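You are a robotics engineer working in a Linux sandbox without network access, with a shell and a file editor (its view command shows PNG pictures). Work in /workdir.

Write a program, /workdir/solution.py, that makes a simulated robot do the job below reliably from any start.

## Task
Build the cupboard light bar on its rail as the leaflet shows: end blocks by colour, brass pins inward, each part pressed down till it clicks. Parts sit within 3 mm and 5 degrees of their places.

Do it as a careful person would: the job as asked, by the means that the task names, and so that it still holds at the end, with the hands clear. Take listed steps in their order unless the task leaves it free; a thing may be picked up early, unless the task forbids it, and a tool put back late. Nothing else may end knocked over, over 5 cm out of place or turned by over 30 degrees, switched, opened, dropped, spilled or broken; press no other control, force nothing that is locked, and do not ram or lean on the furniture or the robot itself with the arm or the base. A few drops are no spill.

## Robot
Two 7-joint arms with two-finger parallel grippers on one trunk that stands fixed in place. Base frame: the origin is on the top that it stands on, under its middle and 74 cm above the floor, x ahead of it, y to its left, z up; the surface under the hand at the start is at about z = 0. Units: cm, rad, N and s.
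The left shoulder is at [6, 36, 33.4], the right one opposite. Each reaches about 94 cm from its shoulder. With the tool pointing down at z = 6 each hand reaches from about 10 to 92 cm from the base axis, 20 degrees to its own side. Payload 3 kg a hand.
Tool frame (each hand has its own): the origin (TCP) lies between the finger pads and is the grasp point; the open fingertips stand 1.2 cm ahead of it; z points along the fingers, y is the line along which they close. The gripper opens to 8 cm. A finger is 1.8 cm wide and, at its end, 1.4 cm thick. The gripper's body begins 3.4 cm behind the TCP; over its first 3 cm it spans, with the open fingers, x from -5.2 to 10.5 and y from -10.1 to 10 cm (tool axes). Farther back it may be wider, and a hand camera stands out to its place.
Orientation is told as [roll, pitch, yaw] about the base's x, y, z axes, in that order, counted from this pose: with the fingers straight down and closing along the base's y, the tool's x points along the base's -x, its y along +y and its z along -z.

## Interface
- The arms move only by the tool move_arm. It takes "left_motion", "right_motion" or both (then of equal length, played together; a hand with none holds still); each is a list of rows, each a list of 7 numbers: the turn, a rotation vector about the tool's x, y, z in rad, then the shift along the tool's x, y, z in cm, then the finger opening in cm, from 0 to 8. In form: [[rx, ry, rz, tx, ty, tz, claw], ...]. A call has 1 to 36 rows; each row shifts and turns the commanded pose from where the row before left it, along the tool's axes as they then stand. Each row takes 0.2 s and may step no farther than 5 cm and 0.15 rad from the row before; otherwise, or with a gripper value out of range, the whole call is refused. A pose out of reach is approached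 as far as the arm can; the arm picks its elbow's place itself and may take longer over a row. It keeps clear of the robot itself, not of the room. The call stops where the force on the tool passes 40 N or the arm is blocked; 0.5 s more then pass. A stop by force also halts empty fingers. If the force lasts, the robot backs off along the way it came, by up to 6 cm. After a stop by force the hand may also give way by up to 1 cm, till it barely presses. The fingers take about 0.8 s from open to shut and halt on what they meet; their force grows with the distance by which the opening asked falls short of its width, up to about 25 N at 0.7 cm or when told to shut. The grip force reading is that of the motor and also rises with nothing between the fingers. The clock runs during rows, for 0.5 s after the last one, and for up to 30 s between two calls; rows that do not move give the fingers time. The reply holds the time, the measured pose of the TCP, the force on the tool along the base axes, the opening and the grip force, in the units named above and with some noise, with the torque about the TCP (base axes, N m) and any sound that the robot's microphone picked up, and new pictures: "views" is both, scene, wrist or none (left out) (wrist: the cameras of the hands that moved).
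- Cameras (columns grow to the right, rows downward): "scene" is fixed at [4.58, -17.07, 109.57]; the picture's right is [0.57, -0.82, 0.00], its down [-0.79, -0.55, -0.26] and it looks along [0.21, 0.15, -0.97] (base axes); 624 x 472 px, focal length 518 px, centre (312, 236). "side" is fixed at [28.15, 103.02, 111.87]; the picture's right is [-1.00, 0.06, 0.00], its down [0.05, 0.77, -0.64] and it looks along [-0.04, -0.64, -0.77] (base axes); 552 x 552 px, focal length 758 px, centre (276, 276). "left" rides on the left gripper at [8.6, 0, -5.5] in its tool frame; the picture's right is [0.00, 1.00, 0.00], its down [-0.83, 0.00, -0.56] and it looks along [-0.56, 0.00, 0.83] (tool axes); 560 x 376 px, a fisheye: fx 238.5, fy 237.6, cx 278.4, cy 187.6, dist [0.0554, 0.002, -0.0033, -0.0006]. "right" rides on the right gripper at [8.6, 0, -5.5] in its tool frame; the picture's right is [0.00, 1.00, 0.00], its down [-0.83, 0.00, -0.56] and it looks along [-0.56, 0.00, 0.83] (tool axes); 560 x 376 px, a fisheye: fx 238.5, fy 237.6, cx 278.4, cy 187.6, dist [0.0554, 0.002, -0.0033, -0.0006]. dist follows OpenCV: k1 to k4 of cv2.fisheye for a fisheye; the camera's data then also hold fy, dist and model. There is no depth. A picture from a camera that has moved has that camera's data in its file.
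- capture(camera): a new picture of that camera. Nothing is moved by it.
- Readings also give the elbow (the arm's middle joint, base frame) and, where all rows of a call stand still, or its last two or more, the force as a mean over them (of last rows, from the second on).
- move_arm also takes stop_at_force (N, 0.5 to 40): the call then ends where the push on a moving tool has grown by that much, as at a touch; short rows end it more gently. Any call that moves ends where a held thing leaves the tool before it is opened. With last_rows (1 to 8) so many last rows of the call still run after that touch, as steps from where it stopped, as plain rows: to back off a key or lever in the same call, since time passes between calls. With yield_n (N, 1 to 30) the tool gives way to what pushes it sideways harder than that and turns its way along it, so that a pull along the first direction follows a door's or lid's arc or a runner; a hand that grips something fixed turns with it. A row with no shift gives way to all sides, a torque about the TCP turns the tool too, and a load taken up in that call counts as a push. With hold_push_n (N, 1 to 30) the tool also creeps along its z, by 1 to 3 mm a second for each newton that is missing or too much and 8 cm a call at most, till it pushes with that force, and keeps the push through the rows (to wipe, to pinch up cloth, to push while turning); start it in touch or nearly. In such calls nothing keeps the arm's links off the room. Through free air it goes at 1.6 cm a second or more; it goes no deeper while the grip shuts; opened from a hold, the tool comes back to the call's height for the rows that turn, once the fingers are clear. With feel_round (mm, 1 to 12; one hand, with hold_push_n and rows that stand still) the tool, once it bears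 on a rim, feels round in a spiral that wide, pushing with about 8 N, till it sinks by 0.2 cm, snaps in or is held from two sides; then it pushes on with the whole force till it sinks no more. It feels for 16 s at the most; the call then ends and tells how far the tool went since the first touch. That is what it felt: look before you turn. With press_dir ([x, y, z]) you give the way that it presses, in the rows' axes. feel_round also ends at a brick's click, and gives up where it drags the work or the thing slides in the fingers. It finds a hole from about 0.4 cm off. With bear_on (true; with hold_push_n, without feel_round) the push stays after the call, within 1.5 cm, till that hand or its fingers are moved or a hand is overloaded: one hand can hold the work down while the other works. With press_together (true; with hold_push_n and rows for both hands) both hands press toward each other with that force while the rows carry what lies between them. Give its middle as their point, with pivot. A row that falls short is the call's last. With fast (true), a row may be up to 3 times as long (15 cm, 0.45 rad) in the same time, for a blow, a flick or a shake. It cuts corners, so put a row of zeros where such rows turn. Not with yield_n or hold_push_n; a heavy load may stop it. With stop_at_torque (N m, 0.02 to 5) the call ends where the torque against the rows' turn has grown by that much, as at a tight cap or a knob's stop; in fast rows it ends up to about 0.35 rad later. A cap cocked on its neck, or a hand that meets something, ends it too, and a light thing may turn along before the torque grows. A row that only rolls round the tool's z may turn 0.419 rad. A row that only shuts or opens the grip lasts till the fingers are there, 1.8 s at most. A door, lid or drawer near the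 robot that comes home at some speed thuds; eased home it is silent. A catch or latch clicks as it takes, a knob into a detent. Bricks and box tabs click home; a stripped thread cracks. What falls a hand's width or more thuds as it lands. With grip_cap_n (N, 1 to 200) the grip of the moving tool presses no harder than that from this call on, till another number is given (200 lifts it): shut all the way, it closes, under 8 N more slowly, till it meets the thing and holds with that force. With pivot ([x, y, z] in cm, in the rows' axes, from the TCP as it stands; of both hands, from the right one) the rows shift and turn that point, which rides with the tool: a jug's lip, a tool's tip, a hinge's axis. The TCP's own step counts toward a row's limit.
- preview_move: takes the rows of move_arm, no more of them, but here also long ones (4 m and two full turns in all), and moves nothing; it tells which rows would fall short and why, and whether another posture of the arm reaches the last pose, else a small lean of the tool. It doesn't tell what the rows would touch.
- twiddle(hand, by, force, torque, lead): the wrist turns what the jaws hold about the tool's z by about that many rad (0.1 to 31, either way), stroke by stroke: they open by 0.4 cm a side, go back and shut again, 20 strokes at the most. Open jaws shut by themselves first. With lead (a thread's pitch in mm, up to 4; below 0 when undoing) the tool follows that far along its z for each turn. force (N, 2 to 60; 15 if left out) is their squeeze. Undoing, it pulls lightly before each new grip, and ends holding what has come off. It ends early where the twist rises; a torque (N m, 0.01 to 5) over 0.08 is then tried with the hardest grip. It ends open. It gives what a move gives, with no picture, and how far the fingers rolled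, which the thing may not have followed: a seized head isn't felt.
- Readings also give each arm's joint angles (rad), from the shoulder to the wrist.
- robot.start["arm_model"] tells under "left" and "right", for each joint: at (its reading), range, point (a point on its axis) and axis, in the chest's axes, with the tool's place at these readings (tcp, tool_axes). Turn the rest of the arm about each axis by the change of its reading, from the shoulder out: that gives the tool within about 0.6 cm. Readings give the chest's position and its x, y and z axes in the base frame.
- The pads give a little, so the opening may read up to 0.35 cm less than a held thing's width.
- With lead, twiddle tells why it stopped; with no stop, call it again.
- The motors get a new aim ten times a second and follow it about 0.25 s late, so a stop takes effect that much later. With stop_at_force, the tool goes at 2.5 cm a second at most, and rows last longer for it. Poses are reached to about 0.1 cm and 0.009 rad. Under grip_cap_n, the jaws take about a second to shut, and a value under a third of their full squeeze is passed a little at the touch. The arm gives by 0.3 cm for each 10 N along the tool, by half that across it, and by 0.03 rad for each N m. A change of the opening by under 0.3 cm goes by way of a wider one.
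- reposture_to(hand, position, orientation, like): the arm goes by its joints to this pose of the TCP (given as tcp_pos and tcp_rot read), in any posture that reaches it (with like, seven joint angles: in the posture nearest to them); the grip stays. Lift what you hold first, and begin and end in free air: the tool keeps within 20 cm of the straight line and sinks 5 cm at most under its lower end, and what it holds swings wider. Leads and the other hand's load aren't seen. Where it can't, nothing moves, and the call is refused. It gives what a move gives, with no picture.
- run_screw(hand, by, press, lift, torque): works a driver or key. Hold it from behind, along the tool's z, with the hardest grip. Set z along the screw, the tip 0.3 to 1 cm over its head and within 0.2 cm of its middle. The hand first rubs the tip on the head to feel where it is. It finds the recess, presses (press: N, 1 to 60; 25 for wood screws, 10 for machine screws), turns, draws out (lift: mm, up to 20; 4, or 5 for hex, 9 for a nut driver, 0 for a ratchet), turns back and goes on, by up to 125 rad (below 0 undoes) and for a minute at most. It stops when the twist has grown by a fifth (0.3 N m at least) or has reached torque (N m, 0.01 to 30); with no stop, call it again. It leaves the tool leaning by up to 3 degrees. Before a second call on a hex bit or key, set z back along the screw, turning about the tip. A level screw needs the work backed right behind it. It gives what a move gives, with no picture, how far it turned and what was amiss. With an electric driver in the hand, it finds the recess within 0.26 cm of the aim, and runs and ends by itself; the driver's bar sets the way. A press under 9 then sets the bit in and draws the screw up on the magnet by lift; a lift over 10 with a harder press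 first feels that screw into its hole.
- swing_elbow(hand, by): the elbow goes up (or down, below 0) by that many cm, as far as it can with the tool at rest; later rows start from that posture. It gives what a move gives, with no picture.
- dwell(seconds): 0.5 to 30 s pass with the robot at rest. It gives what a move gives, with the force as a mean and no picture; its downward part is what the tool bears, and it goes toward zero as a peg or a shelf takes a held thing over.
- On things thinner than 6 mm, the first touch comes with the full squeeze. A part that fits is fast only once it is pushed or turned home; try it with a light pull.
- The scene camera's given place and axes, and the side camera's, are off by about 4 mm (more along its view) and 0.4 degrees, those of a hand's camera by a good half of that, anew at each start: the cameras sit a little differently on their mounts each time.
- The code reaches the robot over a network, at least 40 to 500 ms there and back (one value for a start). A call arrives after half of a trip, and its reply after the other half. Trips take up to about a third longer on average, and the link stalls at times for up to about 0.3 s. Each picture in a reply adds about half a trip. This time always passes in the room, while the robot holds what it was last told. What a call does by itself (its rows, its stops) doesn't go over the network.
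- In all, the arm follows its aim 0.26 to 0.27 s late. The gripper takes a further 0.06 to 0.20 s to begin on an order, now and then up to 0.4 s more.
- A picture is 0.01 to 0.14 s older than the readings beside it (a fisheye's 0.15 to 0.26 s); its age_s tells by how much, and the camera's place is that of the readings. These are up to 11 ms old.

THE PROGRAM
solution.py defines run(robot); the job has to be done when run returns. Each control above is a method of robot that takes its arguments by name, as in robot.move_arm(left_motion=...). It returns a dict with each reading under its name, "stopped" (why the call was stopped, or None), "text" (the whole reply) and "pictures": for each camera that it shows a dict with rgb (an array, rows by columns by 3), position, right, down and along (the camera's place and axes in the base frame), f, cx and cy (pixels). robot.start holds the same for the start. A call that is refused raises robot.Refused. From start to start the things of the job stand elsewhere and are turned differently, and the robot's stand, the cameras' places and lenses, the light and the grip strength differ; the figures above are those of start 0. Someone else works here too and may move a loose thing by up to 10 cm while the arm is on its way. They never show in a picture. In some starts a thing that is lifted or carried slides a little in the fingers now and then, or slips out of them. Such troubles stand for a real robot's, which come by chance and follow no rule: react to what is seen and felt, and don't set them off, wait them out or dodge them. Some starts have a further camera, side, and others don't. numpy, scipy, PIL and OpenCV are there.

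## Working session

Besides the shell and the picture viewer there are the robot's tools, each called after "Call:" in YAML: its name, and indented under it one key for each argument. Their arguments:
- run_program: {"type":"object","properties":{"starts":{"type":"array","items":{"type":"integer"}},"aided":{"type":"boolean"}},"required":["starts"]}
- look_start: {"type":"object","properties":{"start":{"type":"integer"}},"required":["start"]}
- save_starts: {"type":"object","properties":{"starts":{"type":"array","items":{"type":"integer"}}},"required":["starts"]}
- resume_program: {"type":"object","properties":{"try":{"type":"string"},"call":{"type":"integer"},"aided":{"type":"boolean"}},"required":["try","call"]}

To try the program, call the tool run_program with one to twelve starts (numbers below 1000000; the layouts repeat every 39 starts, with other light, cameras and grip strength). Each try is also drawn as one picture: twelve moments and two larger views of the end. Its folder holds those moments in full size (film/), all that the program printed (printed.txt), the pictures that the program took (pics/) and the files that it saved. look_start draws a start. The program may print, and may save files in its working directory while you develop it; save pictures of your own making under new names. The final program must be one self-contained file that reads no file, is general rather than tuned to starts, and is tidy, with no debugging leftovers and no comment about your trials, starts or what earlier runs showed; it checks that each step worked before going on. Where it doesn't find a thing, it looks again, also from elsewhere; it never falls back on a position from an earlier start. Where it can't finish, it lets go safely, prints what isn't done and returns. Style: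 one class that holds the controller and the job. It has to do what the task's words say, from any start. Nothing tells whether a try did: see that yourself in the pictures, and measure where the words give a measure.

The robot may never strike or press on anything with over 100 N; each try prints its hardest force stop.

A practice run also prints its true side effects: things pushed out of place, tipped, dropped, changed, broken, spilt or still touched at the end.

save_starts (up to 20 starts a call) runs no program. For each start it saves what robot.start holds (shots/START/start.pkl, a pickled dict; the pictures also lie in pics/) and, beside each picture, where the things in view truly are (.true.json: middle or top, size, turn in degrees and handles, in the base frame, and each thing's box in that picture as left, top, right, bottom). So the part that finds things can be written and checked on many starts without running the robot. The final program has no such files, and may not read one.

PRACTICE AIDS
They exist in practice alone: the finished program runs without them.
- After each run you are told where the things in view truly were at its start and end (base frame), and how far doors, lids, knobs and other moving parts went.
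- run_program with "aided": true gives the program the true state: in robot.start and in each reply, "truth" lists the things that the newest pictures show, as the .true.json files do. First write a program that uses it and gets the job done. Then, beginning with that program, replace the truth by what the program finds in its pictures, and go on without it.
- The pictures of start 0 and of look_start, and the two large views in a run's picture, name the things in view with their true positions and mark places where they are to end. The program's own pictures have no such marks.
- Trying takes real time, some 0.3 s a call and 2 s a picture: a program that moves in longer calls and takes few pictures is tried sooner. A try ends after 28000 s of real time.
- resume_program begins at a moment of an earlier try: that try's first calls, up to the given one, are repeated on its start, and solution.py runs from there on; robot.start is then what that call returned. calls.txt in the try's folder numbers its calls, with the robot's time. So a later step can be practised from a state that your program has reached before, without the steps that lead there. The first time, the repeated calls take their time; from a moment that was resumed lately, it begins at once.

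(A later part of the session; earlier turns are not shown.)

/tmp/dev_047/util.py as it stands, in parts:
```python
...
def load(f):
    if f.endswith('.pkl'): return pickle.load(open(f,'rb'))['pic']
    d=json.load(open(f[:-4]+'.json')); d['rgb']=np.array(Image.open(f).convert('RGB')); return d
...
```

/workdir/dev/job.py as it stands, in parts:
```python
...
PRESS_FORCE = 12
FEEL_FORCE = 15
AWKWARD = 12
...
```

```bash
cd /workdir/dev; python - <<'EOF'
import pickle, numpy as np, glob
np.set_printoptions(suppress=True, precision=2, linewidth=200)
for n in ('031_pre','032_meas','033_meas'):
    d = pickle.load(open(f'/workdir/runs/050_start1033/{n}.pkl','rb'))
    r = d['views'][0]['read']; print(n, r['left_joint angles'], r['left_tcp_pos'], r['left_elbow'])
print(np.array(d['start']['arm_model']['left']['range']).T)
# postures at all pressings
rows=[]
for f in sorted(glob.glob('/workdir/runs/050_*/*_meas.pkl')+glob.glob('/workdir/runs/048_*/*_meas.pkl')):
    d = pickle.load(open(f,'rb')); v=d['views'][0]; q=np.array(v['read'][v['cam']+'_joint angles'])
    if q[3]>2.85: rows.append((f[14:], v['cam'], q, np.array(v['read'][v['cam']+'_tcp_pos'])))
for r in rows: print(*r)
EOF
```

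```text
031_pre [-0.159, 0.183, 1.063, 2.864, 2.433, -0.241, 0.592] [21.92, 23.6, 7.3] [16.63, 30.44, 63.52]
032_meas [-0.62, 0.353, 1.169, 2.883, 1.901, -0.34, 0.175] [28.32, 29.97, 5.96] [21.56, 38.1, 61.82]
033_meas [-0.456, 0.325, 1.028, 2.918, 1.747, -0.279, 0.354] [28.26, 29.89, 4.79] [21.86, 35.78, 61.86]
[[-2.86 -1.73 -2.86  0.1  -2.86 -0.58 -3.65]
 [ 2.86  1.73  2.86  3.04  2.86  3.12  2.08]]
048_start1023/003_meas.pkl left [-0.81  0.12 -0.02  2.91  0.    0.11 -2.35] [28.52 60.4   5.88]
048_start1023/004_meas.pkl left [-0.81  0.24 -0.01  2.88  0.    0.01 -2.35] [28.52 60.39  3.09]
048_start1023/024_meas.pkl left [ 0.69  0.29 -1.1   2.9   1.17  0.28  0.07] [28.53 55.72  5.85]
048_start1023/025_meas.pkl left [ 0.59  0.35 -0.97  2.86  1.3   0.3  -0.03] [28.7  55.85  4.74]
048_start1023/040_meas.pkl left [-0.77  0.1  -0.05  2.91  0.04  0.13  0.74] [28.43 60.73  6.28]
048_start1023/041_meas.pkl left [-0.8   0.19 -0.02  2.89  0.07  0.06  0.72] [28.4  60.92  4.4 ]
048_start1023/042_meas.pkl left [ 1.13  0.11 -1.42  3.03  0.89  0.14 -2.72] [28.87 50.68  6.73]
048_start1023/043_meas.pkl left [ 0.66  0.26 -0.86  2.93  1.36  0.2  -3.08] [28.89 50.62  4.59]
048_start1023/068_meas.pkl left [ 2.04  0.27 -1.39  3.03  1.35  0.28  0.93] [30.11 30.51  6.26]
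048_start1023/069_meas.pkl left [ 1.85  0.45 -1.16  2.96  1.61  0.41  0.75] [30.16 30.77  4.33]
048_start1025/051_meas.pkl left [ 0.32  0.12  0.37  2.89 -0.3   0.14 -0.63] [30.14 12.57  6.25]
048_start1025/052_meas.pkl left [ 0.45  0.21  0.19  2.87 -0.48  0.08 -0.48] [30.11 12.66  4.3 ]
048_start1025/057_meas.pkl left [ 1.71  0.07 -1.01  3.03  0.65  0.1  -1.55] [30.57 22.56  6.27]
048_start1025/058_meas.pkl left [ 1.42  0.22 -0.59  2.92  1.25  0.13 -2.01] [30.46 22.59  4.29]
048_start1026/009_meas.pkl left [0.91 0.08 0.   2.88 1.7  0.15 0.78] [27.8  16.65  6.19]
048_start1026/048_meas.pkl left [-0.06  0.08  0.61  3.   -0.61  0.09 -3.56] [27.44 16.57  5.93]
048_start1026/049_meas.pkl left [ 0.03  0.21  0.42  2.91 -1.11  0.09 -3.17] [27.45 16.48  4.18]
048_start1027/020_meas.pkl left [ 0.23 -0.01  0.11  3.03  1.36  0.24  0.54] [30.28 31.14  6.13]
048_start1027/021_meas.pkl left [0.23 0.16 0.12 2.92 1.67 0.22 0.23] [30.31 31.1   3.22]
050_start1028/031_meas.pkl left [ 2.08  0.27 -1.12  2.92  1.18  0.26  1.4 ] [29.6  18.6   5.95]
050_start1028/032_meas.pkl left [ 1.93  0.32 -0.95  2.88  1.32  0.27  1.28] [29.49 18.48  4.7 ]
050_start1028/045_meas.pkl left [ 1.    0.1  -0.19  2.93  0.16  0.11 -0.91] [29.61 13.52  6.15]
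050_start1028/046_meas.pkl left [ 0.91  0.18 -0.07  2.91  0.26  0.05 -0.98] [29.56 13.55  4.32]
050_start1028/050_meas.pkl left [ 2.27  0.44 -1.35  2.97  1.41  0.43 -2.02] [29.52 23.45  6.27]
050_start1028/051_meas.pkl left [ 2.06  0.46 -1.12  2.92  1.56  0.41 -2.14] [29.31 23.51  4.26]
050_start1029/019_meas.pkl left [-0.76  0.26  0.99  2.86  2.11 -0.26 -0.35] [28.47 37.48  5.99]
050_start1029/020_meas.pkl left [ 0.2   0.27  0.1   2.85  2.03 -0.05 -0.17] [28.61 37.52  2.9 ]
050_start1029/031_meas.pkl left [-0.39  0.25  0.73  2.87  2.03 -0.19 -0.14] [28.56 35.32  4.77]
050_start1030/011_meas.pkl left [ 0.93  0.13  0.09  2.9  -0.07  0.12 -0.53] [22.93  6.89  5.87]
050_start1030/012_meas.pkl left [ 1.    0.25  0.01  2.87 -0.13  0.02 -0.47] [22.83  6.75  3.17]
050_start1030/064_meas.pkl left [ 1.11  0.1  -0.06  2.91  0.05  0.13 -0.6 ] [22.72  7.13  6.22]
050_start1030/065_meas.pkl left [ 1.09  0.19 -0.02  2.89  0.07  0.05 -0.62] [22.71  7.13  4.23]
050_start1030/073_meas.pkl right [ 2.23  0.07 -1.06  3.03  0.65  0.11 -1.  ] [ 21.94 -12.8    6.34]
050_start1030/074_meas.pkl right [ 1.83  0.21 -0.54  2.92  1.22  0.12 -1.45] [ 21.9  -12.83   4.29]
050_start1031/003_meas.pkl right [ 0.79  0.14  0.07  2.86 -0.04  0.14 -0.68] [28.5  -9.48  5.83]
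050_start1031/054_meas.pkl right [ 0.42  0.14  0.36  2.86 -0.29  0.16 -0.5 ] [28.59 -9.57  6.26]
050_start1033/032_meas.pkl left [-0.62  0.35  1.17  2.88  1.9  -0.34  0.17] [28.32 29.97  5.96]
050_start1033/033_meas.pkl left [-0.46  0.33  1.03  2.92  1.75 -0.28  0.35] [28.26 29.89  4.79]
050_start1033/055_meas.pkl left [ 0.14  0.07  0.52  2.98 -0.36  0.1  -0.57] [27.95 14.84  6.25]
050_start1033/056_meas.pkl left [ 0.38  0.18  0.19  2.93 -0.71  0.05 -0.3 ] [27.92 14.87  4.31]
050_start1033/057_meas.pkl left [ 2.32  0.28 -1.42  3.03  1.34  0.29 -2.01] [28.04 24.82  6.38]
050_start1033/058_meas.pkl left [ 2.15  0.51 -1.18  2.96  1.64  0.47 -2.2 ] [27.96 24.82  4.23]
050_start1033/062_meas.pkl left [ 0.74  0.06  0.02  2.99 -0.03  0.1  -0.79] [28.01 14.69  6.37]
050_start1033/063_meas.pkl left [ 0.76  0.16  0.    2.98 -0.04  0.   -0.78] [27.96 14.78  4.27]
050_start1035/003_meas.pkl right [ 0.64  0.14  0.18  2.86 -0.17  0.14 -0.58] [28.58 -9.66  6.06]
050_start1035/048_meas.pkl right [ 0.74  0.12  0.11  2.87 -0.09  0.16 -0.64] [28.53 -9.44  6.47]
050_start1036/057_meas.pkl right [ 0.83  0.13  0.03  2.86 -0.04  0.15 -0.67] [28.47 -9.19  6.32]
050_start1037/019_meas.pkl left [-0.18  0.26  1.    2.87  2.08 -0.26  0.03] [25.22 24.97  5.91]
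050_start1037/020_meas.pkl left [ 0.68  0.26  0.18  2.86  2.08 -0.05  0.09] [25.26 25.12  3.05]
050_start1037/027_meas.pkl left [-0.59  0.24  0.97  2.88  2.14 -0.23 -0.47] [27.35 34.27  5.93]
050_start1037/028_meas.pkl left [ 0.21  0.25  0.2   2.87  2.1  -0.06 -0.39] [27.61 34.57  3.19]
```

```bash
cd /workdir/dev; sed -i 's/^FEEL_FORCE = 15/FEEL_FORCE = 20/' job.py; python build.py
```

```text
1868 lines
```

Call:
run_program:
  starts: [1038,1039,1040,1041,1042,1043,1044,1045,1046,1047]

```text
start 1038: the program ran to its end; ended at 1184 s after 672 calls; force stops 0; side effects: none; picture: runs/052_start1038/film.png
truly, at the start (base frame, cm): light rail middle [28.5, 5.5, 0.6], turned -90.0 degrees; lamp module middle [16.9, 20.4, 1.1], turned 115.0 degrees; lamp module middle [38.7, 13.3, 1.1], turned -173.0 degrees; lamp module middle [20.6, 1.4, 1.1], turned -125.0 degrees; lamp module middle [39.6, -18.5, 1.1], turned -90.0 degrees; power block middle [24.6, 36.5, 1.1], turned -170.0 degrees; sensor block middle [18.3, -26.3, 1.1], turned -20.0 degrees; link piece middle [54.5, 43.6, 0.7], turned 53.0 degrees; link piece middle [43.8, -6.8, 0.7], turned 104.0 degrees; link piece middle [20.8, -12.5, 0.7], turned -165.0 degrees; link piece middle [47.1, -25.4, 0.7], turned -36.0 degrees; link piece middle [18.3, 12.6, 0.7], turned 169.0 degrees; opal cover middle [37.0, 30.9, 1.2], turned -97.0 degrees; opal cover middle [51.0, 32.6, 1.2], turned -37.0 degrees; opal cover middle [37.4, 5.7, 1.2], turned -135.0 degrees; opal cover middle [36.7, -7.5, 1.2], turned -52.0 degrees
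truly, at the end (base frame, cm): light rail middle [28.4, 5.5, 0.6], turned -90.0 degrees; lamp module middle [28.4, 20.5, 1.6], turned 90.0 degrees; lamp module middle [28.4, 10.5, 1.6], turned -90.0 degrees; lamp module middle [28.5, 0.5, 1.6], turned -90.0 degrees; lamp module middle [28.5, -9.5, 1.6], turned -90.0 degrees; power block middle [28.4, 27.6, 1.6], turned -90.0 degrees; sensor block middle [28.5, -16.6, 1.6], turned -90.0 degrees; link piece middle [28.4, 25.5, 2.6], turned -90.0 degrees; link piece middle [28.4, 15.5, 2.6], turned 90.0 degrees; link piece middle [28.5, -14.5, 2.6], turned -90.0 degrees; link piece middle [28.5, -4.5, 2.6], turned -90.0 degrees; link piece middle [28.4, 5.5, 2.6], turned 90.0 degrees; opal cover middle [28.4, 20.5, 1.7], turned -90.0 degrees; opal cover middle [28.4, 10.5, 1.7], turned -90.0 degrees; opal cover middle [28.5, 0.5, 1.7], turned -90.0 degrees; opal cover middle [28.5, -9.5, 1.7], turned -90.0 degrees
Setback: the sensor block is not where it was.
The cover did not click in at 5 cm along the rail.
The cover did not click in at -5 cm along the rail.
The cover did not click in at -15 cm along the rail.
The light bar is built.

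start 1039: the program ran to its end; ended at 985 s after 631 calls; force stops 0; side effects: none; picture: runs/052_start1039/film.png
truly, at the start (base frame, cm): light rail middle [28.5, 5.5, 0.6], turned -90.0 degrees; lamp module middle [40.9, 22.1, 1.1], turned -98.0 degrees; lamp module middle [35.0, 11.3, 1.1], turned 88.0 degrees; lamp module middle [14.6, 5.0, 1.1], turned -20.0 degrees; lamp module middle [36.3, -13.8, 1.1], turned -99.0 degrees; power block middle [26.0, 34.9, 1.1], turned 11.0 degrees; sensor block middle [31.9, -25.5, 1.1], turned -59.0 degrees; link piece middle [35.7, 43.9, 0.7], turned -92.0 degrees; link piece middle [56.5, 32.1, 0.7], turned 20.0 degrees; link piece middle [47.1, 14.2, 0.7], turned -74.0 degrees; link piece middle [18.8, -16.4, 0.7], turned 40.0 degrees; link piece middle [42.7, 39.9, 0.7], turned 147.0 degrees; opal cover middle [43.5, 30.7, 1.2], turned 179.0 degrees; opal cover middle [18.3, 21.4, 1.2], turned -85.0 degrees; opal cover middle [35.9, 0.0, 1.2], turned 37.0 degrees; opal cover middle [45.0, -1.1, 1.2], turned 84.0 degrees
truly, at the end (base frame, cm): light rail middle [28.5, 4.8, 0.6], turned -90.0 degrees; lamp module middle [28.6, 9.8, 1.6], turned -90.0 degrees; lamp module middle [28.5, -0.2, 1.6], turned 90.0 degrees; lamp module middle [28.6, 19.8, 1.6], turned -90.0 degrees; lamp module middle [28.4, -10.2, 1.6], turned -90.0 degrees; power block middle [28.7, 26.9, 1.6], turned -90.0 degrees; sensor block middle [28.4, -17.3, 1.6], turned -90.0 degrees; link piece middle [28.5, -5.2, 2.6], turned -90.0 degrees; link piece middle [28.6, 14.8, 2.6], turned -90.0 degrees; link piece middle [28.5, 4.8, 2.6], turned -90.0 degrees; link piece middle [28.4, -15.2, 2.6], turned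 89.0 degrees; link piece middle [28.7, 24.8, 2.6], turned 90.0 degrees; opal cover middle [28.6, 19.8, 1.7], turned 89.0 degrees; opal cover middle [28.6, 9.8, 1.7], turned -90.0 degrees; opal cover middle [28.5, -0.2, 1.7], turned 89.0 degrees; opal cover middle [28.4, -10.2, 1.7], turned 90.0 degrees
The light bar is built.

start 1040: the program ran to its end; ended at 1320 s after 829 calls; force stops 0; side effects: none; picture: runs/052_start1040/film.png
truly, at the start (base frame, cm): light rail middle [24.2, 11.1, 0.6], turned -90.0 degrees; lamp module middle [35.9, 28.6, 1.1], turned -66.0 degrees; lamp module middle [32.2, 15.6, 1.1], turned -71.0 degrees; lamp module middle [11.5, 20.4, 1.1], turned 75.0 degrees; lamp module middle [29.7, -10.1, 1.1], turned -90.0 degrees; power block middle [29.3, 47.1, 1.1], turned 164.0 degrees; sensor block middle [14.9, -15.8, 1.1], turned -152.0 degrees; link piece middle [27.6, 41.6, 0.7], turned 115.0 degrees; link piece middle [37.0, 45.3, 0.7], turned -36.0 degrees; link piece middle [40.2, -13.9, 0.7], turned -171.0 degrees; link piece middle [37.3, -17.9, 0.7], turned -18.0 degrees; link piece middle [48.7, 36.8, 0.7], turned 170.0 degrees; opal cover middle [37.2, -6.4, 1.2], turned 107.0 degrees; opal cover middle [38.7, 17.7, 1.2], turned -88.0 degrees; opal cover middle [37.7, 3.5, 1.2], turned -86.0 degrees; opal cover middle [10.6, 3.3, 1.2], turned -82.0 degrees
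truly, at the end (base frame, cm): light rail middle [24.6, 10.8, 0.6], turned -102.0 degrees; lamp module middle [21.5, -3.9, 1.6], turned -101.0 degrees; lamp module middle [23.5, 5.9, 1.6], turned -102.0 degrees; lamp module middle [27.6, 25.5, 1.6], turned 78.0 degrees; lamp module middle [25.6, 15.7, 1.6], turned -102.0 degrees; power block middle [29.0, 32.5, 1.6], turned -102.0 degrees; sensor block middle [20.1, -10.8, 1.6], turned -101.0 degrees; link piece middle [28.6, 30.4, 2.6], turned 78.0 degrees; link piece middle [26.6, 20.6, 2.6], turned -101.0 degrees; link piece middle [20.5, -8.8, 2.6], turned 79.0 degrees; link piece middle [22.5, 1.0, 2.6], turned -102.0 degrees; link piece middle [24.6, 10.8, 2.6], turned 78.0 degrees; opal cover middle [27.6, 25.5, 1.7], turned 79.0 degrees; opal cover middle [25.6, 15.7, 1.7], turned -102.0 degrees; opal cover middle [23.5, 5.9, 1.7], turned -101.0 degrees; opal cover middle [21.5, -3.9, 1.7], turned -102.0 degrees
Setback: the link is not in the hand.
The cover did not click in at 5 cm along the rail.
The cover did not click in at -5 cm along the rail.
The light bar is built.

start 1041: the program ran to its end; ended at 1222 s after 678 calls; force stops 1, the hardest at 62 N; side effects: none; picture: runs/052_start1041/film.png
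truly, at the start (base frame, cm): light rail middle [28.5, 10.5, 0.6], turned -90.0 degrees; lamp module middle [9.2, 19.1, 1.1], turned 62.0 degrees; lamp module middle [35.2, 17.4, 1.1], turned -88.0 degrees; lamp module middle [38.9, 32.7, 1.1], turned 130.0 degrees; lamp module middle [52.8, -16.6, 1.1], turned -12.0 degrees; power block middle [40.6, 46.9, 1.1], turned 157.0 degrees; sensor block middle [40.7, -17.9, 1.1], turned -75.0 degrees; link piece middle [43.0, 12.6, 0.7], turned -172.0 degrees; link piece middle [16.7, 31.0, 0.7], turned -10.0 degrees; link piece middle [35.4, -21.2, 0.7], turned 158.0 degrees; link piece middle [34.1, -1.6, 0.7], turned 84.0 degrees; link piece middle [60.4, 40.2, 0.7], turned 97.0 degrees; opal cover middle [51.0, 39.5, 1.2], turned -166.0 degrees; opal cover middle [42.3, 2.8, 1.2], turned 127.0 degrees; opal cover middle [19.9, 15.0, 1.2], turned -95.0 degrees; opal cover middle [39.7, -8.8, 1.2], turned 160.0 degrees
truly, at the end (base frame, cm): light rail middle [28.3, 10.4, 0.6], turned -90.0 degrees; lamp module middle [28.3, 15.4, 1.6], turned 90.0 degrees; lamp module middle [28.3, -4.6, 1.6], turned -90.0 degrees; lamp module middle [28.3, 5.4, 1.6], turned 90.0 degrees; lamp module middle [28.3, 25.4, 1.6], turned 90.0 degrees; power block middle [28.3, 32.5, 1.6], turned -90.0 degrees; sensor block middle [28.3, -11.7, 1.6], turned -90.0 degrees; link piece middle [28.3, -9.6, 2.6], turned 90.0 degrees; link piece middle [28.3, 30.4, 2.6], turned -89.0 degrees; link piece middle [28.3, 10.4, 2.6], turned 90.0 degrees; link piece middle [28.3, 0.4, 2.6], turned 90.0 degrees; link piece middle [28.3, 20.4, 2.6], turned 89.0 degrees; opal cover middle [28.3, 25.4, 1.7], turned -90.0 degrees; opal cover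 middle [28.3, 15.4, 1.7], turned 90.0 degrees; opal cover middle [28.3, 5.4, 1.7], turned -90.0 degrees; opal cover middle [28.3, -4.6, 1.7], turned 90.0 degrees
Setback: the arm was stopped on its way.
The cover did not click in at 5 cm along the rail.
The light bar is built.

start 1042: the program ran to its end; ended at 1049 s after 645 calls; force stops 0; side effects: none; picture: runs/052_start1042/film.png
truly, at the start (base frame, cm): light rail middle [28.8, 17.4, 0.6], turned -91.0 degrees; lamp module middle [45.9, 44.8, 1.1], turned -66.0 degrees; lamp module middle [36.6, 21.3, 1.1], turned -90.0 degrees; lamp module middle [56.0, -18.5, 1.1], turned -167.0 degrees; lamp module middle [38.7, 2.3, 1.1], turned 73.0 degrees; power block middle [37.7, 48.4, 1.1], turned 17.0 degrees; sensor block middle [37.5, -9.6, 1.1], turned -25.0 degrees; link piece middle [57.5, 39.9, 0.7], turned 82.0 degrees; link piece middle [35.4, 40.6, 0.7], turned 26.0 degrees; link piece middle [45.2, -2.1, 0.7], turned 27.0 degrees; link piece middle [22.4, -9.7, 0.7], turned 4.0 degrees; link piece middle [20.3, 38.3, 0.7], turned 92.0 degrees; opal cover middle [44.6, 32.6, 1.2], turned -88.0 degrees; opal cover middle [43.6, 24.3, 1.2], turned -16.0 degrees; opal cover middle [22.0, 24.4, 1.2], turned -87.0 degrees; opal cover middle [44.0, 14.8, 1.2], turned 126.0 degrees
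truly, at the end (base frame, cm): light rail middle [28.7, 17.2, 0.6], turned -91.0 degrees; lamp module middle [28.9, 32.2, 1.6], turned 89.0 degrees; lamp module middle [28.7, 12.2, 1.6], turned -91.0 degrees; lamp module middle [28.8, 22.2, 1.6], turned 89.0 degrees; lamp module middle [28.5, 2.2, 1.6], turned 90.0 degrees; power block middle [29.0, 39.3, 1.6], turned -91.0 degrees; sensor block middle [28.5, -4.9, 1.6], turned -91.0 degrees; link piece middle [28.7, 17.2, 2.6], turned -91.0 degrees; link piece middle [28.8, 27.2, 2.6], turned 89.0 degrees; link piece middle [28.5, -2.8, 2.6], turned -90.0 degrees; link piece middle [28.6, 7.2, 2.6], turned 89.0 degrees; link piece middle [29.0, 37.2, 2.6], turned -91.0 degrees; opal cover middle [28.9, 32.2, 1.7], turned -90.0 degrees; opal cover middle [28.8, 22.2, 1.7], turned 90.0 degrees; opal cover middle [28.7, 12.2, 1.7], turned -91.0 degrees; opal cover middle [28.5, 2.2, 1.7], turned 89.0 degrees
Setback: the lamp is not where it was.
The cover did not click in at 5 cm along the rail.
The cover did not click in at 15 cm along the rail.
The light bar is built.

start 1043: the program ran to its end; ended at 981 s after 596 calls; force stops 0; side effects: none; picture: runs/052_start1043/film.png
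truly, at the start (base frame, cm): light rail middle [28.5, 5.5, 0.6], turned -90.0 degrees; lamp module middle [34.9, 26.6, 1.1], turned -94.0 degrees; lamp module middle [16.4, 0.5, 1.1], turned -159.0 degrees; lamp module middle [39.2, 3.5, 1.1], turned -98.0 degrees; lamp module middle [43.1, -10.8, 1.1], turned 26.0 degrees; power block middle [27.2, 36.4, 1.1], turned 8.0 degrees; sensor block middle [22.6, -13.0, 1.1], turned 71.0 degrees; link piece middle [43.5, 34.6, 0.7], turned -29.0 degrees; link piece middle [45.9, 41.8, 0.7], turned -140.0 degrees; link piece middle [41.9, -22.6, 0.7], turned 128.0 degrees; link piece middle [50.7, -23.1, 0.7], turned -165.0 degrees; link piece middle [61.1, 35.4, 0.7], turned 90.0 degrees; opal cover middle [43.6, 27.4, 1.2], turned -149.0 degrees; opal cover middle [53.7, 30.6, 1.2], turned 112.0 degrees; opal cover middle [46.8, 2.8, 1.2], turned 88.0 degrees; opal cover middle [43.0, 17.0, 1.2], turned -73.0 degrees
truly, at the end (base frame, cm): light rail middle [28.5, 5.4, 0.6], turned -90.0 degrees; lamp module middle [28.5, 10.4, 1.6], turned -90.0 degrees; lamp module middle [28.4, 20.4, 1.6], turned -90.0 degrees; lamp module middle [28.6, -9.6, 1.6], turned -90.0 degrees; lamp module middle [28.6, 0.4, 1.6], turned 90.0 degrees; power block middle [28.4, 27.5, 1.6], turned -90.0 degrees; sensor block middle [28.7, -16.7, 1.6], turned -90.0 degrees; link piece middle [28.5, 5.4, 2.6], turned -90.0 degrees; link piece middle [28.4, 25.4, 2.6], turned 90.0 degrees; link piece middle [28.6, -14.6, 2.6], turned 90.0 degrees; link piece middle [28.6, -4.6, 2.6], turned -90.0 degrees; link piece middle [28.5, 15.4, 2.6], turned 90.0 degrees; opal cover middle [28.4, 20.4, 1.7], turned -89.0 degrees; opal cover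 middle [28.5, 10.4, 1.7], turned 90.0 degrees; opal cover middle [28.6, 0.4, 1.7], turned 90.0 degrees; opal cover middle [28.6, -9.6, 1.7], turned -90.0 degrees
Setback: the lamp is not where it was.
The cover did not click in at -5 cm along the rail.
The cover did not click in at 5 cm along the rail.
The cover did not click in at -15 cm along the rail.
The light bar is built.

start 1044: the program ran to its end; ended at 1218 s after 652 calls; force stops 0; side effects: none; picture: runs/052_start1044/film.png
truly, at the start (base frame, cm): light rail middle [28.5, 15.5, 0.6], turned -90.0 degrees; lamp module middle [38.3, 52.2, 1.1], turned -5.0 degrees; lamp module middle [36.4, 23.8, 1.1], turned -87.0 degrees; lamp module middle [11.8, 19.5, 1.1], turned 78.0 degrees; lamp module middle [37.4, 10.3, 1.1], turned -104.0 degrees; power block middle [43.6, 44.8, 1.1], turned -146.0 degrees; sensor block middle [24.6, -15.4, 1.1], turned -101.0 degrees; link piece middle [53.4, 43.0, 0.7], turned 65.0 degrees; link piece middle [43.5, 2.2, 0.7], turned 13.0 degrees; link piece middle [20.2, -5.0, 0.7], turned 46.0 degrees; link piece middle [46.8, -16.1, 0.7], turned -83.0 degrees; link piece middle [15.8, 41.1, 0.7], turned -24.0 degrees; opal cover middle [44.6, 18.9, 1.2], turned -83.0 degrees; opal cover middle [37.3, 33.9, 1.2], turned 155.0 degrees; opal cover middle [21.1, 6.6, 1.2], turned -113.0 degrees; opal cover middle [40.1, -9.2, 1.2], turned 108.0 degrees
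truly, at the end (base frame, cm): light rail middle [28.4, 15.6, 0.6], turned -90.0 degrees; lamp module middle [28.4, 30.6, 1.6], turned -90.0 degrees; lamp module middle [28.4, 10.6, 1.6], turned -90.0 degrees; lamp module middle [28.4, 20.6, 1.6], turned 90.0 degrees; lamp module middle [28.4, 0.6, 1.6], turned -90.0 degrees; power block middle [28.4, 37.7, 1.6], turned -90.0 degrees; sensor block middle [28.4, -6.5, 1.6], turned -90.0 degrees; link piece middle [28.4, 15.6, 2.6], turned -90.0 degrees; link piece middle [28.4, 5.6, 2.6], turned -90.0 degrees; link piece middle [28.4, -4.4, 2.6], turned 90.0 degrees; link piece middle [28.4, 25.6, 2.6], turned 90.0 degrees; link piece middle [28.4, 35.6, 2.6], turned -90.0 degrees; opal cover middle [28.4, 30.6, 1.7], turned 90.0 degrees; opal cover middle [28.4, 20.6, 1.7], turned 90.0 degrees; opal cover middle [28.4, 10.6, 1.7], turned -90.0 degrees; opal cover middle [28.4, 0.6, 1.7], turned 90.0 degrees
The light bar is built.

start 1045: the program ran to its end; ended at 976 s after 596 calls; force stops 0; side effects: none; picture: runs/052_start1045/film.png
truly, at the start (base frame, cm): light rail middle [28.0, 5.9, 0.6], turned -89.0 degrees; lamp module middle [41.8, 37.7, 1.1], turned 4.0 degrees; lamp module middle [36.3, 7.8, 1.1], turned -115.0 degrees; lamp module middle [17.1, 13.1, 1.1], turned 107.0 degrees; lamp module middle [39.5, -22.1, 1.1], turned 76.0 degrees; power block middle [31.4, 36.3, 1.1], turned 176.0 degrees; sensor block middle [17.9, -12.7, 1.1], turned 78.0 degrees; link piece middle [51.6, 36.5, 0.7], turned -83.0 degrees; link piece middle [16.8, 30.4, 0.7], turned 81.0 degrees; link piece middle [48.1, -22.9, 0.7], turned 150.0 degrees; link piece middle [56.8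, -24.9, 0.7], turned 110.0 degrees; link piece middle [52.3, 42.7, 0.7], turned -79.0 degrees; opal cover middle [43.5, 30.2, 1.2], turned -166.0 degrees; opal cover middle [36.1, 20.6, 1.2], turned -7.0 degrees; opal cover middle [36.1, -6.1, 1.2], turned -88.0 degrees; opal cover middle [43.3, -9.3, 1.2], turned -110.0 degrees
truly, at the end (base frame, cm): light rail middle [28.1, 6.1, 0.6], turned -89.0 degrees; lamp module middle [28.5, -8.9, 1.6], turned 91.0 degrees; lamp module middle [27.7, 21.1, 1.6], turned -89.0 degrees; lamp module middle [28.0, 11.1, 1.6], turned 91.0 degrees; lamp module middle [28.2, 1.1, 1.6], turned 91.0 degrees; power block middle [27.5, 28.2, 1.6], turned -89.0 degrees; sensor block middle [28.7, -16.0, 1.6], turned -88.0 degrees; link piece middle [28.1, 6.1, 2.6], turned 92.0 degrees; link piece middle [27.6, 26.1, 2.6], turned 92.0 degrees; link piece middle [28.6, -13.9, 2.6], turned 92.0 degrees; link piece middle [28.4, -3.9, 2.6], turned 91.0 degrees; link piece middle [27.9, 16.1, 2.6], turned -88.0 degrees; opal cover middle [27.7, 21.1, 1.7], turned -89.0 degrees; opal cover middle [28.0, 11.1, 1.7], turned -88.0 degrees; opal cover middle [28.2, 1.1, 1.7], turned -89.0 degrees; opal cover middle [28.5, -8.9, 1.7], turned -88.0 degrees
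The cover did not click in at -15 cm along the rail.
The light bar is built.

start 1046: the program ran to its end; ended at 1295 s after 696 calls; force stops 0; side effects: none; picture: runs/052_start1046/film.png
truly, at the start (base frame, cm): light rail middle [25.8, -1.7, 0.6], turned 81.0 degrees; lamp module middle [36.3, 27.5, 1.1], turned -103.0 degrees; lamp module middle [35.6, 13.1, 1.1], turned -89.0 degrees; lamp module middle [35.8, -0.8, 1.1], turned -93.0 degrees; lamp module middle [36.0, -14.4, 1.1], turned -78.0 degrees; power block middle [45.2, 37.9, 1.1], turned 76.0 degrees; sensor block middle [37.2, -24.5, 1.1], turned -84.0 degrees; link piece middle [55.4, 32.5, 0.7], turned 61.0 degrees; link piece middle [43.6, 19.2, 0.7], turned 143.0 degrees; link piece middle [45.8, -23.6, 0.7], turned 30.0 degrees; link piece middle [52.2, -18.6, 0.7], turned 68.0 degrees; link piece middle [50.3, 36.6, 0.7], turned 102.0 degrees; opal cover middle [27.6, 30.6, 1.2], turned -162.0 degrees; opal cover middle [46.5, 7.9, 1.2], turned -84.0 degrees; opal cover middle [46.3, -2.4, 1.2], turned 175.0 degrees; opal cover middle [45.8, -10.2, 1.2], turned 137.0 degrees
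truly, at the end (base frame, cm): light rail middle [25.7, -1.4, 0.6], turned 81.0 degrees; lamp module middle [23.2, -16.2, 1.6], turned -99.0 degrees; lamp module middle [26.5, 3.5, 1.6], turned -100.0 degrees; lamp module middle [28.1, 13.4, 1.6], turned -99.0 degrees; lamp module middle [24.9, -6.4, 1.6], turned -99.0 degrees; power block middle [22.1, -23.2, 1.6], turned 80.0 degrees; sensor block middle [29.3, 20.4, 1.6], turned 80.0 degrees; link piece middle [22.4, -21.2, 2.6], turned 80.0 degrees; link piece middle [28.9, 18.3, 2.6], turned 80.0 degrees; link piece middle [25.7, -1.4, 2.6], turned 80.0 degrees; link piece middle [27.3, 8.4, 2.6], turned 81.0 degrees; link piece middle [24.1, -11.3, 2.6], turned -99.0 degrees; opal cover middle [23.2, -16.2, 1.7], turned 81.0 degrees; opal cover middle [24.9, -6.4, 1.7], turned -99.0 degrees; opal cover middle [26.5, 3.5, 1.7], turned 81.0 degrees; opal cover middle [28.1, 13.4, 1.7], turned 81.0 degrees
The lamp did not click in at 15 cm along the rail.
Setback: the lamp did not click in.
The cover did not click in at -5 cm along the rail.
The cover did not click in at -15 cm along the rail.
The cover did not click in at -5 cm along the rail.
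The cover did not click in at -15 cm along the rail.
The cover did not click in at -5 cm along the rail.
The light bar is built.

start 1047: the program ran to its end; ended at 1185 s after 641 calls; force stops 0; side effects: none; picture: runs/052_start1047/film.png
truly, at the start (base frame, cm): light rail middle [28.5, 5.5, 0.6], turned -90.0 degrees; lamp module middle [18.5, 1.7, 1.1], turned 148.0 degrees; lamp module middle [35.0, 10.8, 1.1], turned -77.0 degrees; lamp module middle [14.6, -9.2, 1.1], turned 105.0 degrees; lamp module middle [36.0, -8.8, 1.1], turned -92.0 degrees; power block middle [35.8, 31.4, 1.1], turned -127.0 degrees; sensor block middle [42.3, -21.7, 1.1], turned -109.0 degrees; link piece middle [42.9, 20.2, 0.7], turned -146.0 degrees; link piece middle [43.7, 12.4, 0.7], turned -51.0 degrees; link piece middle [48.7, -24.7, 0.7], turned 37.0 degrees; link piece middle [35.9, -26.3, 0.7], turned -40.0 degrees; link piece middle [44.2, 33.9, 0.7], turned -16.0 degrees; opal cover middle [59.6, 39.7, 1.2], turned -38.0 degrees; opal cover middle [43.0, -8.3, 1.2], turned 8.0 degrees; opal cover middle [44.4, 4.3, 1.2], turned -69.0 degrees; opal cover middle [59.0, -21.9, 1.2], turned 64.0 degrees
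truly, at the end (base frame, cm): light rail middle [28.4, 5.7, 0.6], turned -90.0 degrees; lamp module middle [28.4, 10.7, 1.6], turned 90.0 degrees; lamp module middle [28.5, -9.3, 1.6], turned -90.0 degrees; lamp module middle [28.4, 0.7, 1.6], turned 90.0 degrees; lamp module middle [28.4, 20.7, 1.6], turned -90.0 degrees; power block middle [28.4, 27.8, 1.6], turned -90.0 degrees; sensor block middle [28.5, -16.4, 1.6], turned -90.0 degrees; link piece middle [28.4, 5.7, 2.6], turned 90.0 degrees; link piece middle [28.4, 15.7, 2.6], turned -90.0 degrees; link piece middle [28.5, -14.3, 2.6], turned 90.0 degrees; link piece middle [28.4, 25.7, 2.6], turned -89.0 degrees; link piece middle [28.4, -4.3, 2.6], turned -90.0 degrees; opal cover middle [28.4, 20.7, 1.7], turned 90.0 degrees; opal cover middle [28.4, 10.7, 1.7], turned 90.0 degrees; opal cover middle [28.4, 0.7, 1.7], turned -90.0 degrees; opal cover middle [28.5, -9.3, 1.7], turned 90.0 degrees
Setback: the lamp is not where it was.
Setback: the sensor block is not in the hand.
The cover did not click in at 5 cm along the rail.
The cover did not click in at 5 cm along the rail.
The light bar is built.
```

```bash
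cd /workdir/runs; grep -B6 -A8 "STOP in" 052_start1041/log.txt | cut -c1-620; echo; grep -B22 -A8 "SETBACK the lamp did not" 052_start1046/log.txt | cut -c1-220; grep -c "STOP in" 052*/log.txt
```

```text
  283 SEATED lamp 4 
  314 looked round #16 [40.62 46.78] 12
314 LAY power block [40.6 46.8] -> [38.  36.4  0. ]  left cost 14.8 grip [-0. -0.  2.] [-0.2  0. ] [-0.2  0. ] q [-0.1  0.4  0.1  2.4  2.5 -0.4 -1.5]
  pre #17 sup 1.00 [ 0.05 -0.04] 0.4
354 MOUNT power block [38.2 36.4] -> [28.5 32.4  0.5]  left cost 6.4 grip [0. 0. 2.] [-0.2  0. ] [-0.2  0. ] q [ 1.   0.1 -0.9  2.9  0.9  0.3 -2.4]
  364 REPLY ['stops so far: 1, the hardest at 62 N', 'stopped (left hand): the force on the tool passed its limit at 62 N (the readings are from after the stop); the commanded pose is now the measured one']
    STOP in ['approach:1473', 'travel:592', '<genexpr>:592', 'swing:514', 'reposture:491', 'note:448'] stopped (left hand): the force on the tool passed its limit at 62 N (the readings are from after the stop); the commanded pose is now the measured one (array([24.04, 39.41,  6.92]), [-0.2, 0.1, -0.6], 3.72)
  364 SWUNG left [ 1.6   0.52 -1.53  2.94  0.7   0.97 -1.05] -> [ 0.96 -0.09 -1.02  2.92  0.23  0.87 -1.3 ] got [ 1.55  0.4  -1.49  2.95  0.59  0.91 -1.05] gaps [np.float64(-2.1), np.float64(4.7)] here (array([-1.44]), array([5.2]))
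  364 SETBACK the arm was stopped on its way left (array([24.04, 39.41,  6.92]), 3.72)
425 survey #18 views 14 loose 11 lost 0 seated 4 wall 75.0 rail [28.55 10.29] -90.0 sup 0.82 goal False cpu 28
425 MOUNT power block [38.2 36.2] -> [28.6 32.3  0.5]  right cost 6.9 grip [ 0.  -0.   1.8] [0. 0.] [0. 0.] q [ 0.8  1.3  0.8  0.8 -0.9  1.2 -3.3]
  pre #19 sup 0.99 [0.1  0.02] -0.2
  meas #20 rail 0.94 [-0.04  0.  ] 0.12 | firm 0.87 [-0.05 -0.04] | loose 0.78 [0.06 0.06] -1.4  op 2.71
  meas #21 rail 0.93 [-0.03 -0.02] -0.04 | firm 0.93 [ 0.01 -0.03] | loose 0.76 [0.03 0.04] 0.4  op 2.71
  before None [-0.04  0.05  0.77]  [-0.7, 0.6, -0.6]

53 survey #1 views 14 loose 15 lost 0 seated 0 wall 74.5 rail [25.7  -1.75] 80.7 sup 0.72 goal False cpu 5
53 MOUNT lamp [35.5 13.1] -> [28.1 13.1  0.5]  right cost 4.0 grip [ 0.  -0.   1.8] [0. 0.] [ 0. -0.] q [ 0.5  0.6  0.5  2.1 -0.5  0.6 -3.3]
  pre #2 sup 0.98 [-0.03 -0.06] -0.1
  meas #3 rail 0.69 [ 0.66 -0.02] -0.09 | firm 0.96 [-0.04 -0.01] | loose 0.75 [ 0.03 -0.01] -0.1  op 2.72
  meas #4 rail 0.75 [ 0.38 -0.03] 0.04 | firm 0.93 [-0.03  0.  ] | loose 0.73 [-0.02 -0.  ] -0.2  op 2.72
  before None [ 0.02 -0.03  0.73]  [-0.6, -0.1, -0.5]
  press 12 [ 0.02 -0.04  0.61]  [-0.8, 0.4, -0.9]
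  press feel [-0.04 -0.17  0.61]  [0.3, 2.2, 7.3]
  meas #5 rail 0.71 [-0.25  0.04] 0.01 | firm 0.93 [-0.02  0.  ] | loose 0.74 [-0.04  0.02] 0.3  op 2.72
  before None [-0.    0.01  1.13]  [0.9, 0.0, -0.8]
  press 12 [-0.03  0.04  0.59]  [-0.7, 0.2, 0.6]
  press feel [ 0.09 -0.02  0.58]  [-2.7, 0.0, 6.9]
  139 SETBACK the lamp did not click in right (array([28.3 , 13.81,  3.44]), 2.72)
212 survey #6 views 14 loose 15 lost 0 seated 0 wall 74.5 rail [25.7  -1.68] 80.7 sup 0.69 goal False cpu 12
212 MOUNT lamp [35.7 -0.9] -> [28.1 13.1  0.5]  right cost 4.7 grip [ 0.  -0.   1.8] [0. 0.] [-0. -0.] q [ 0.2  0.3  0.6  2.5 -0.5  0.4 -3.4]
  pre #7 sup 0.99 [-0.11 -0.04] -0.0
  meas #8 rail 0.91 [-0.   -0.01] -0.07 | firm 0.96 [ 0.02 -0.02] | loose 0.76 [0.02 0.04] 0.2  op 2.71
  meas #9 rail 0.90 [ 0.03 -0.01] -0.01 | firm 0.96 [ 0.04 -0.  ] | loose 0.79 [0.05 0.05] 0.1  op 2.71
  before None [0.05 0.   0.8 ]  [0.1, 0.3, 0.0]
  251 heard snap
  press 12 [ 0.05 -0.03 -0.  ] CLICK [0.0, -0.5, 0.7]
052_start1038/log.txt:0
052_start1039/log.txt:0
052_start1040/log.txt:0
052_start1041/log.txt:1
052_start1042/log.txt:0
052_start1043/log.txt:0
052_start1044/log.txt:0
052_start1045/log.txt:0
052_start1046/log.txt:0
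052_start1047/log.txt:0
```

View /workdir/runs/052_start1041/film.png

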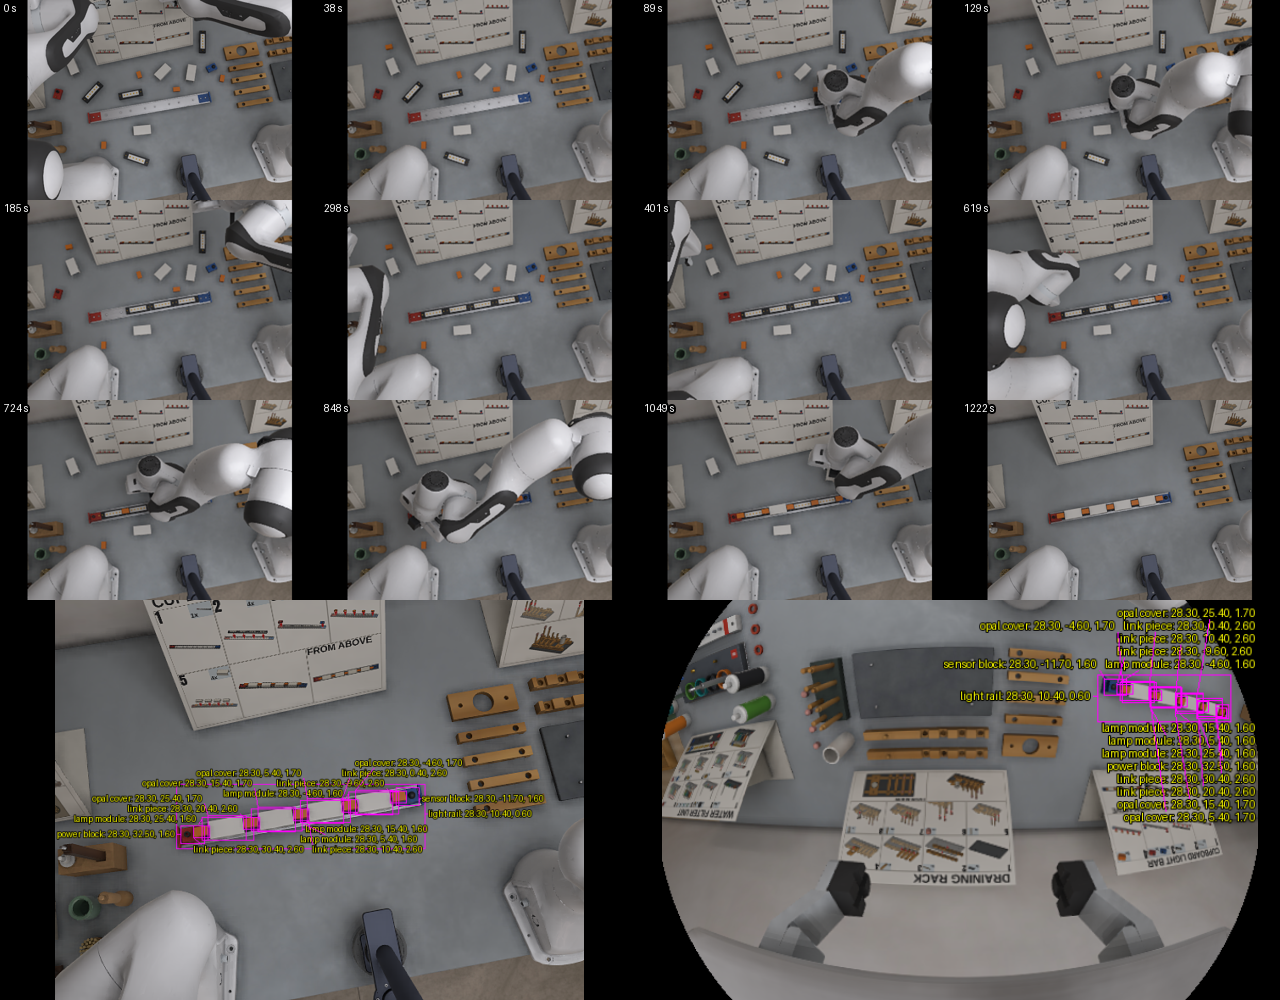

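```bash
cd /workdir/dev; grep " 3[56][0-9]\.[0-9] s" /workdir/runs/052_start1041/calls.txt; cat replay.py; cat twhy.py | head -30
```

```text
193 350.9 s move_arm
194 352.4 s move_arm
195 354.2 s move_arm
196 356.3 s move_arm
197 360.6 s move_arm
198 362.6 s reposture_to
199 364.1 s reposture_to
200 365.7 s move_arm
201 367.2 s move_arm
import sys,time,pickle,glob,copy; sys.path.insert(0,'/workdir/dev')
from job import *; import util
from tclose import draw
np.set_printoptions(suppress=True,precision=2,linewidth=170)
def rv(T): return np.degrees(Rotation.from_matrix(T[:3,:3]).as_rotvec())
def load(run,n=None):
    f=run if n is None else glob.glob(f'/workdir/runs/{run}/{n:03d}_*.pkl')[0]
    d=pickle.load(open(f,'rb')); m=Job(SimpleNamespace(start=d['start'])); vars(m).update(d['state']); V=[]
    for v in d['views']:
        m.reply=v['read']; V.append(m.view_of(v['cam'],dict(v['pic'],rgb=cv2.imdecode(v['pic']['rgb'],1))))
    m.aim={h:m.tool(h) for h in HANDS}
    return m,V,d
if __name__=='__main__':
    ims=[]
    for a in sys.argv[2:]:
        m,V,d=load(sys.argv[1],int(a)); t=d['thing']
        S=4; im=draw(m,V[0],[m.rail,t] if t is not m.rail else [t],S); c=(m.project(V[0],t.pose[None,:3,3])[0]*S).astype(int)
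        ims.append(np.pad(im,((400,400),(400,400),(0,0)))[c[1]+400-260:c[1]+400+260,c[0]+400-230:c[0]+400+230])
    util.sheet(ims,4,'a.png')
from replay import *
from tplan import show
def ready(run,n):
    import os
    f=f'/tmp/map_{run}_{n}.pkl'; m,V,d=load(run,n)
    if not os.path.exists(f):
        m.map_room(V,m.loose); pickle.dump((m.field,m.corner),open(f,'wb'))
    m.field,m.corner=pickle.load(open(f,'rb')); m.first_field=m.field
    for p in m.loose: vars(p).setdefault('detours',[]); vars(p).setdefault('refusals',[])
    return m
def hmap(m,x0,x1,y0,y1,s=1.):
    H=(m.field<=0).sum(2)*CELL; ys=np.arange(y0,y1,s); print('   ',''.join('%3d'%y for y in ys))
    for x in np.arange(x0,x1,s):
        print('%3d'%x,''.join('%3d'%v if v else '  .' for v in H[int(x/CELL),((ys-m.corner[1])/CELL).astype(int)]))
def why(m,xy):
    p=min(m.loose,key=lambda p:np.linalg.norm(p.pose[:2,3]-xy))
    print(p.kind,p.pose[:2,3],np.degrees(heading(p.pose)).round(),'wall',m.wall)
    for name,(tools,op,w,price) in (('pinch',m.pinches(p,True)),('poke',m.pokes(p))):
        room,body=m.hand_gaps(tools,op); st=m.stance_cost(tools,op,m.things(p)); ok=np.isfinite(st)
        print('  ',name,len(tools),'room ok',(room>.3).sum(),'body ok',(body>.1).sum(),'best body %.1f'%body.max(),'both',((room>.3)&(body>.1)).sum(),'best min %.1f'%np.minimum(room,body).max(),'stance ok',ok.sum(),end=' ')
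        if ok.any():
            for h in HANDS:
                q,good=m.postures(h,tools[ok]); r,b=m.gaps(h,q,4,with_hand=False); c=m.reach_cost(h,tools[ok])
                print('|',h,'ik',good.sum(),'room',(good&(r>.2)).sum(),'body',(good&(b>-.3)).sum(),'best %.1f'%(c+st[ok]+price[ok]).min(),end=' ')
        print()
    t=time.time()
    for x in islice(m.detour_plans([p]),3): show(x,t)
    return p
if __name__=='__main__':
    m=ready(sys.argv[1],int(sys.argv[2])); xy=np.array(sys.argv[3:5],float); why(m,xy)
```

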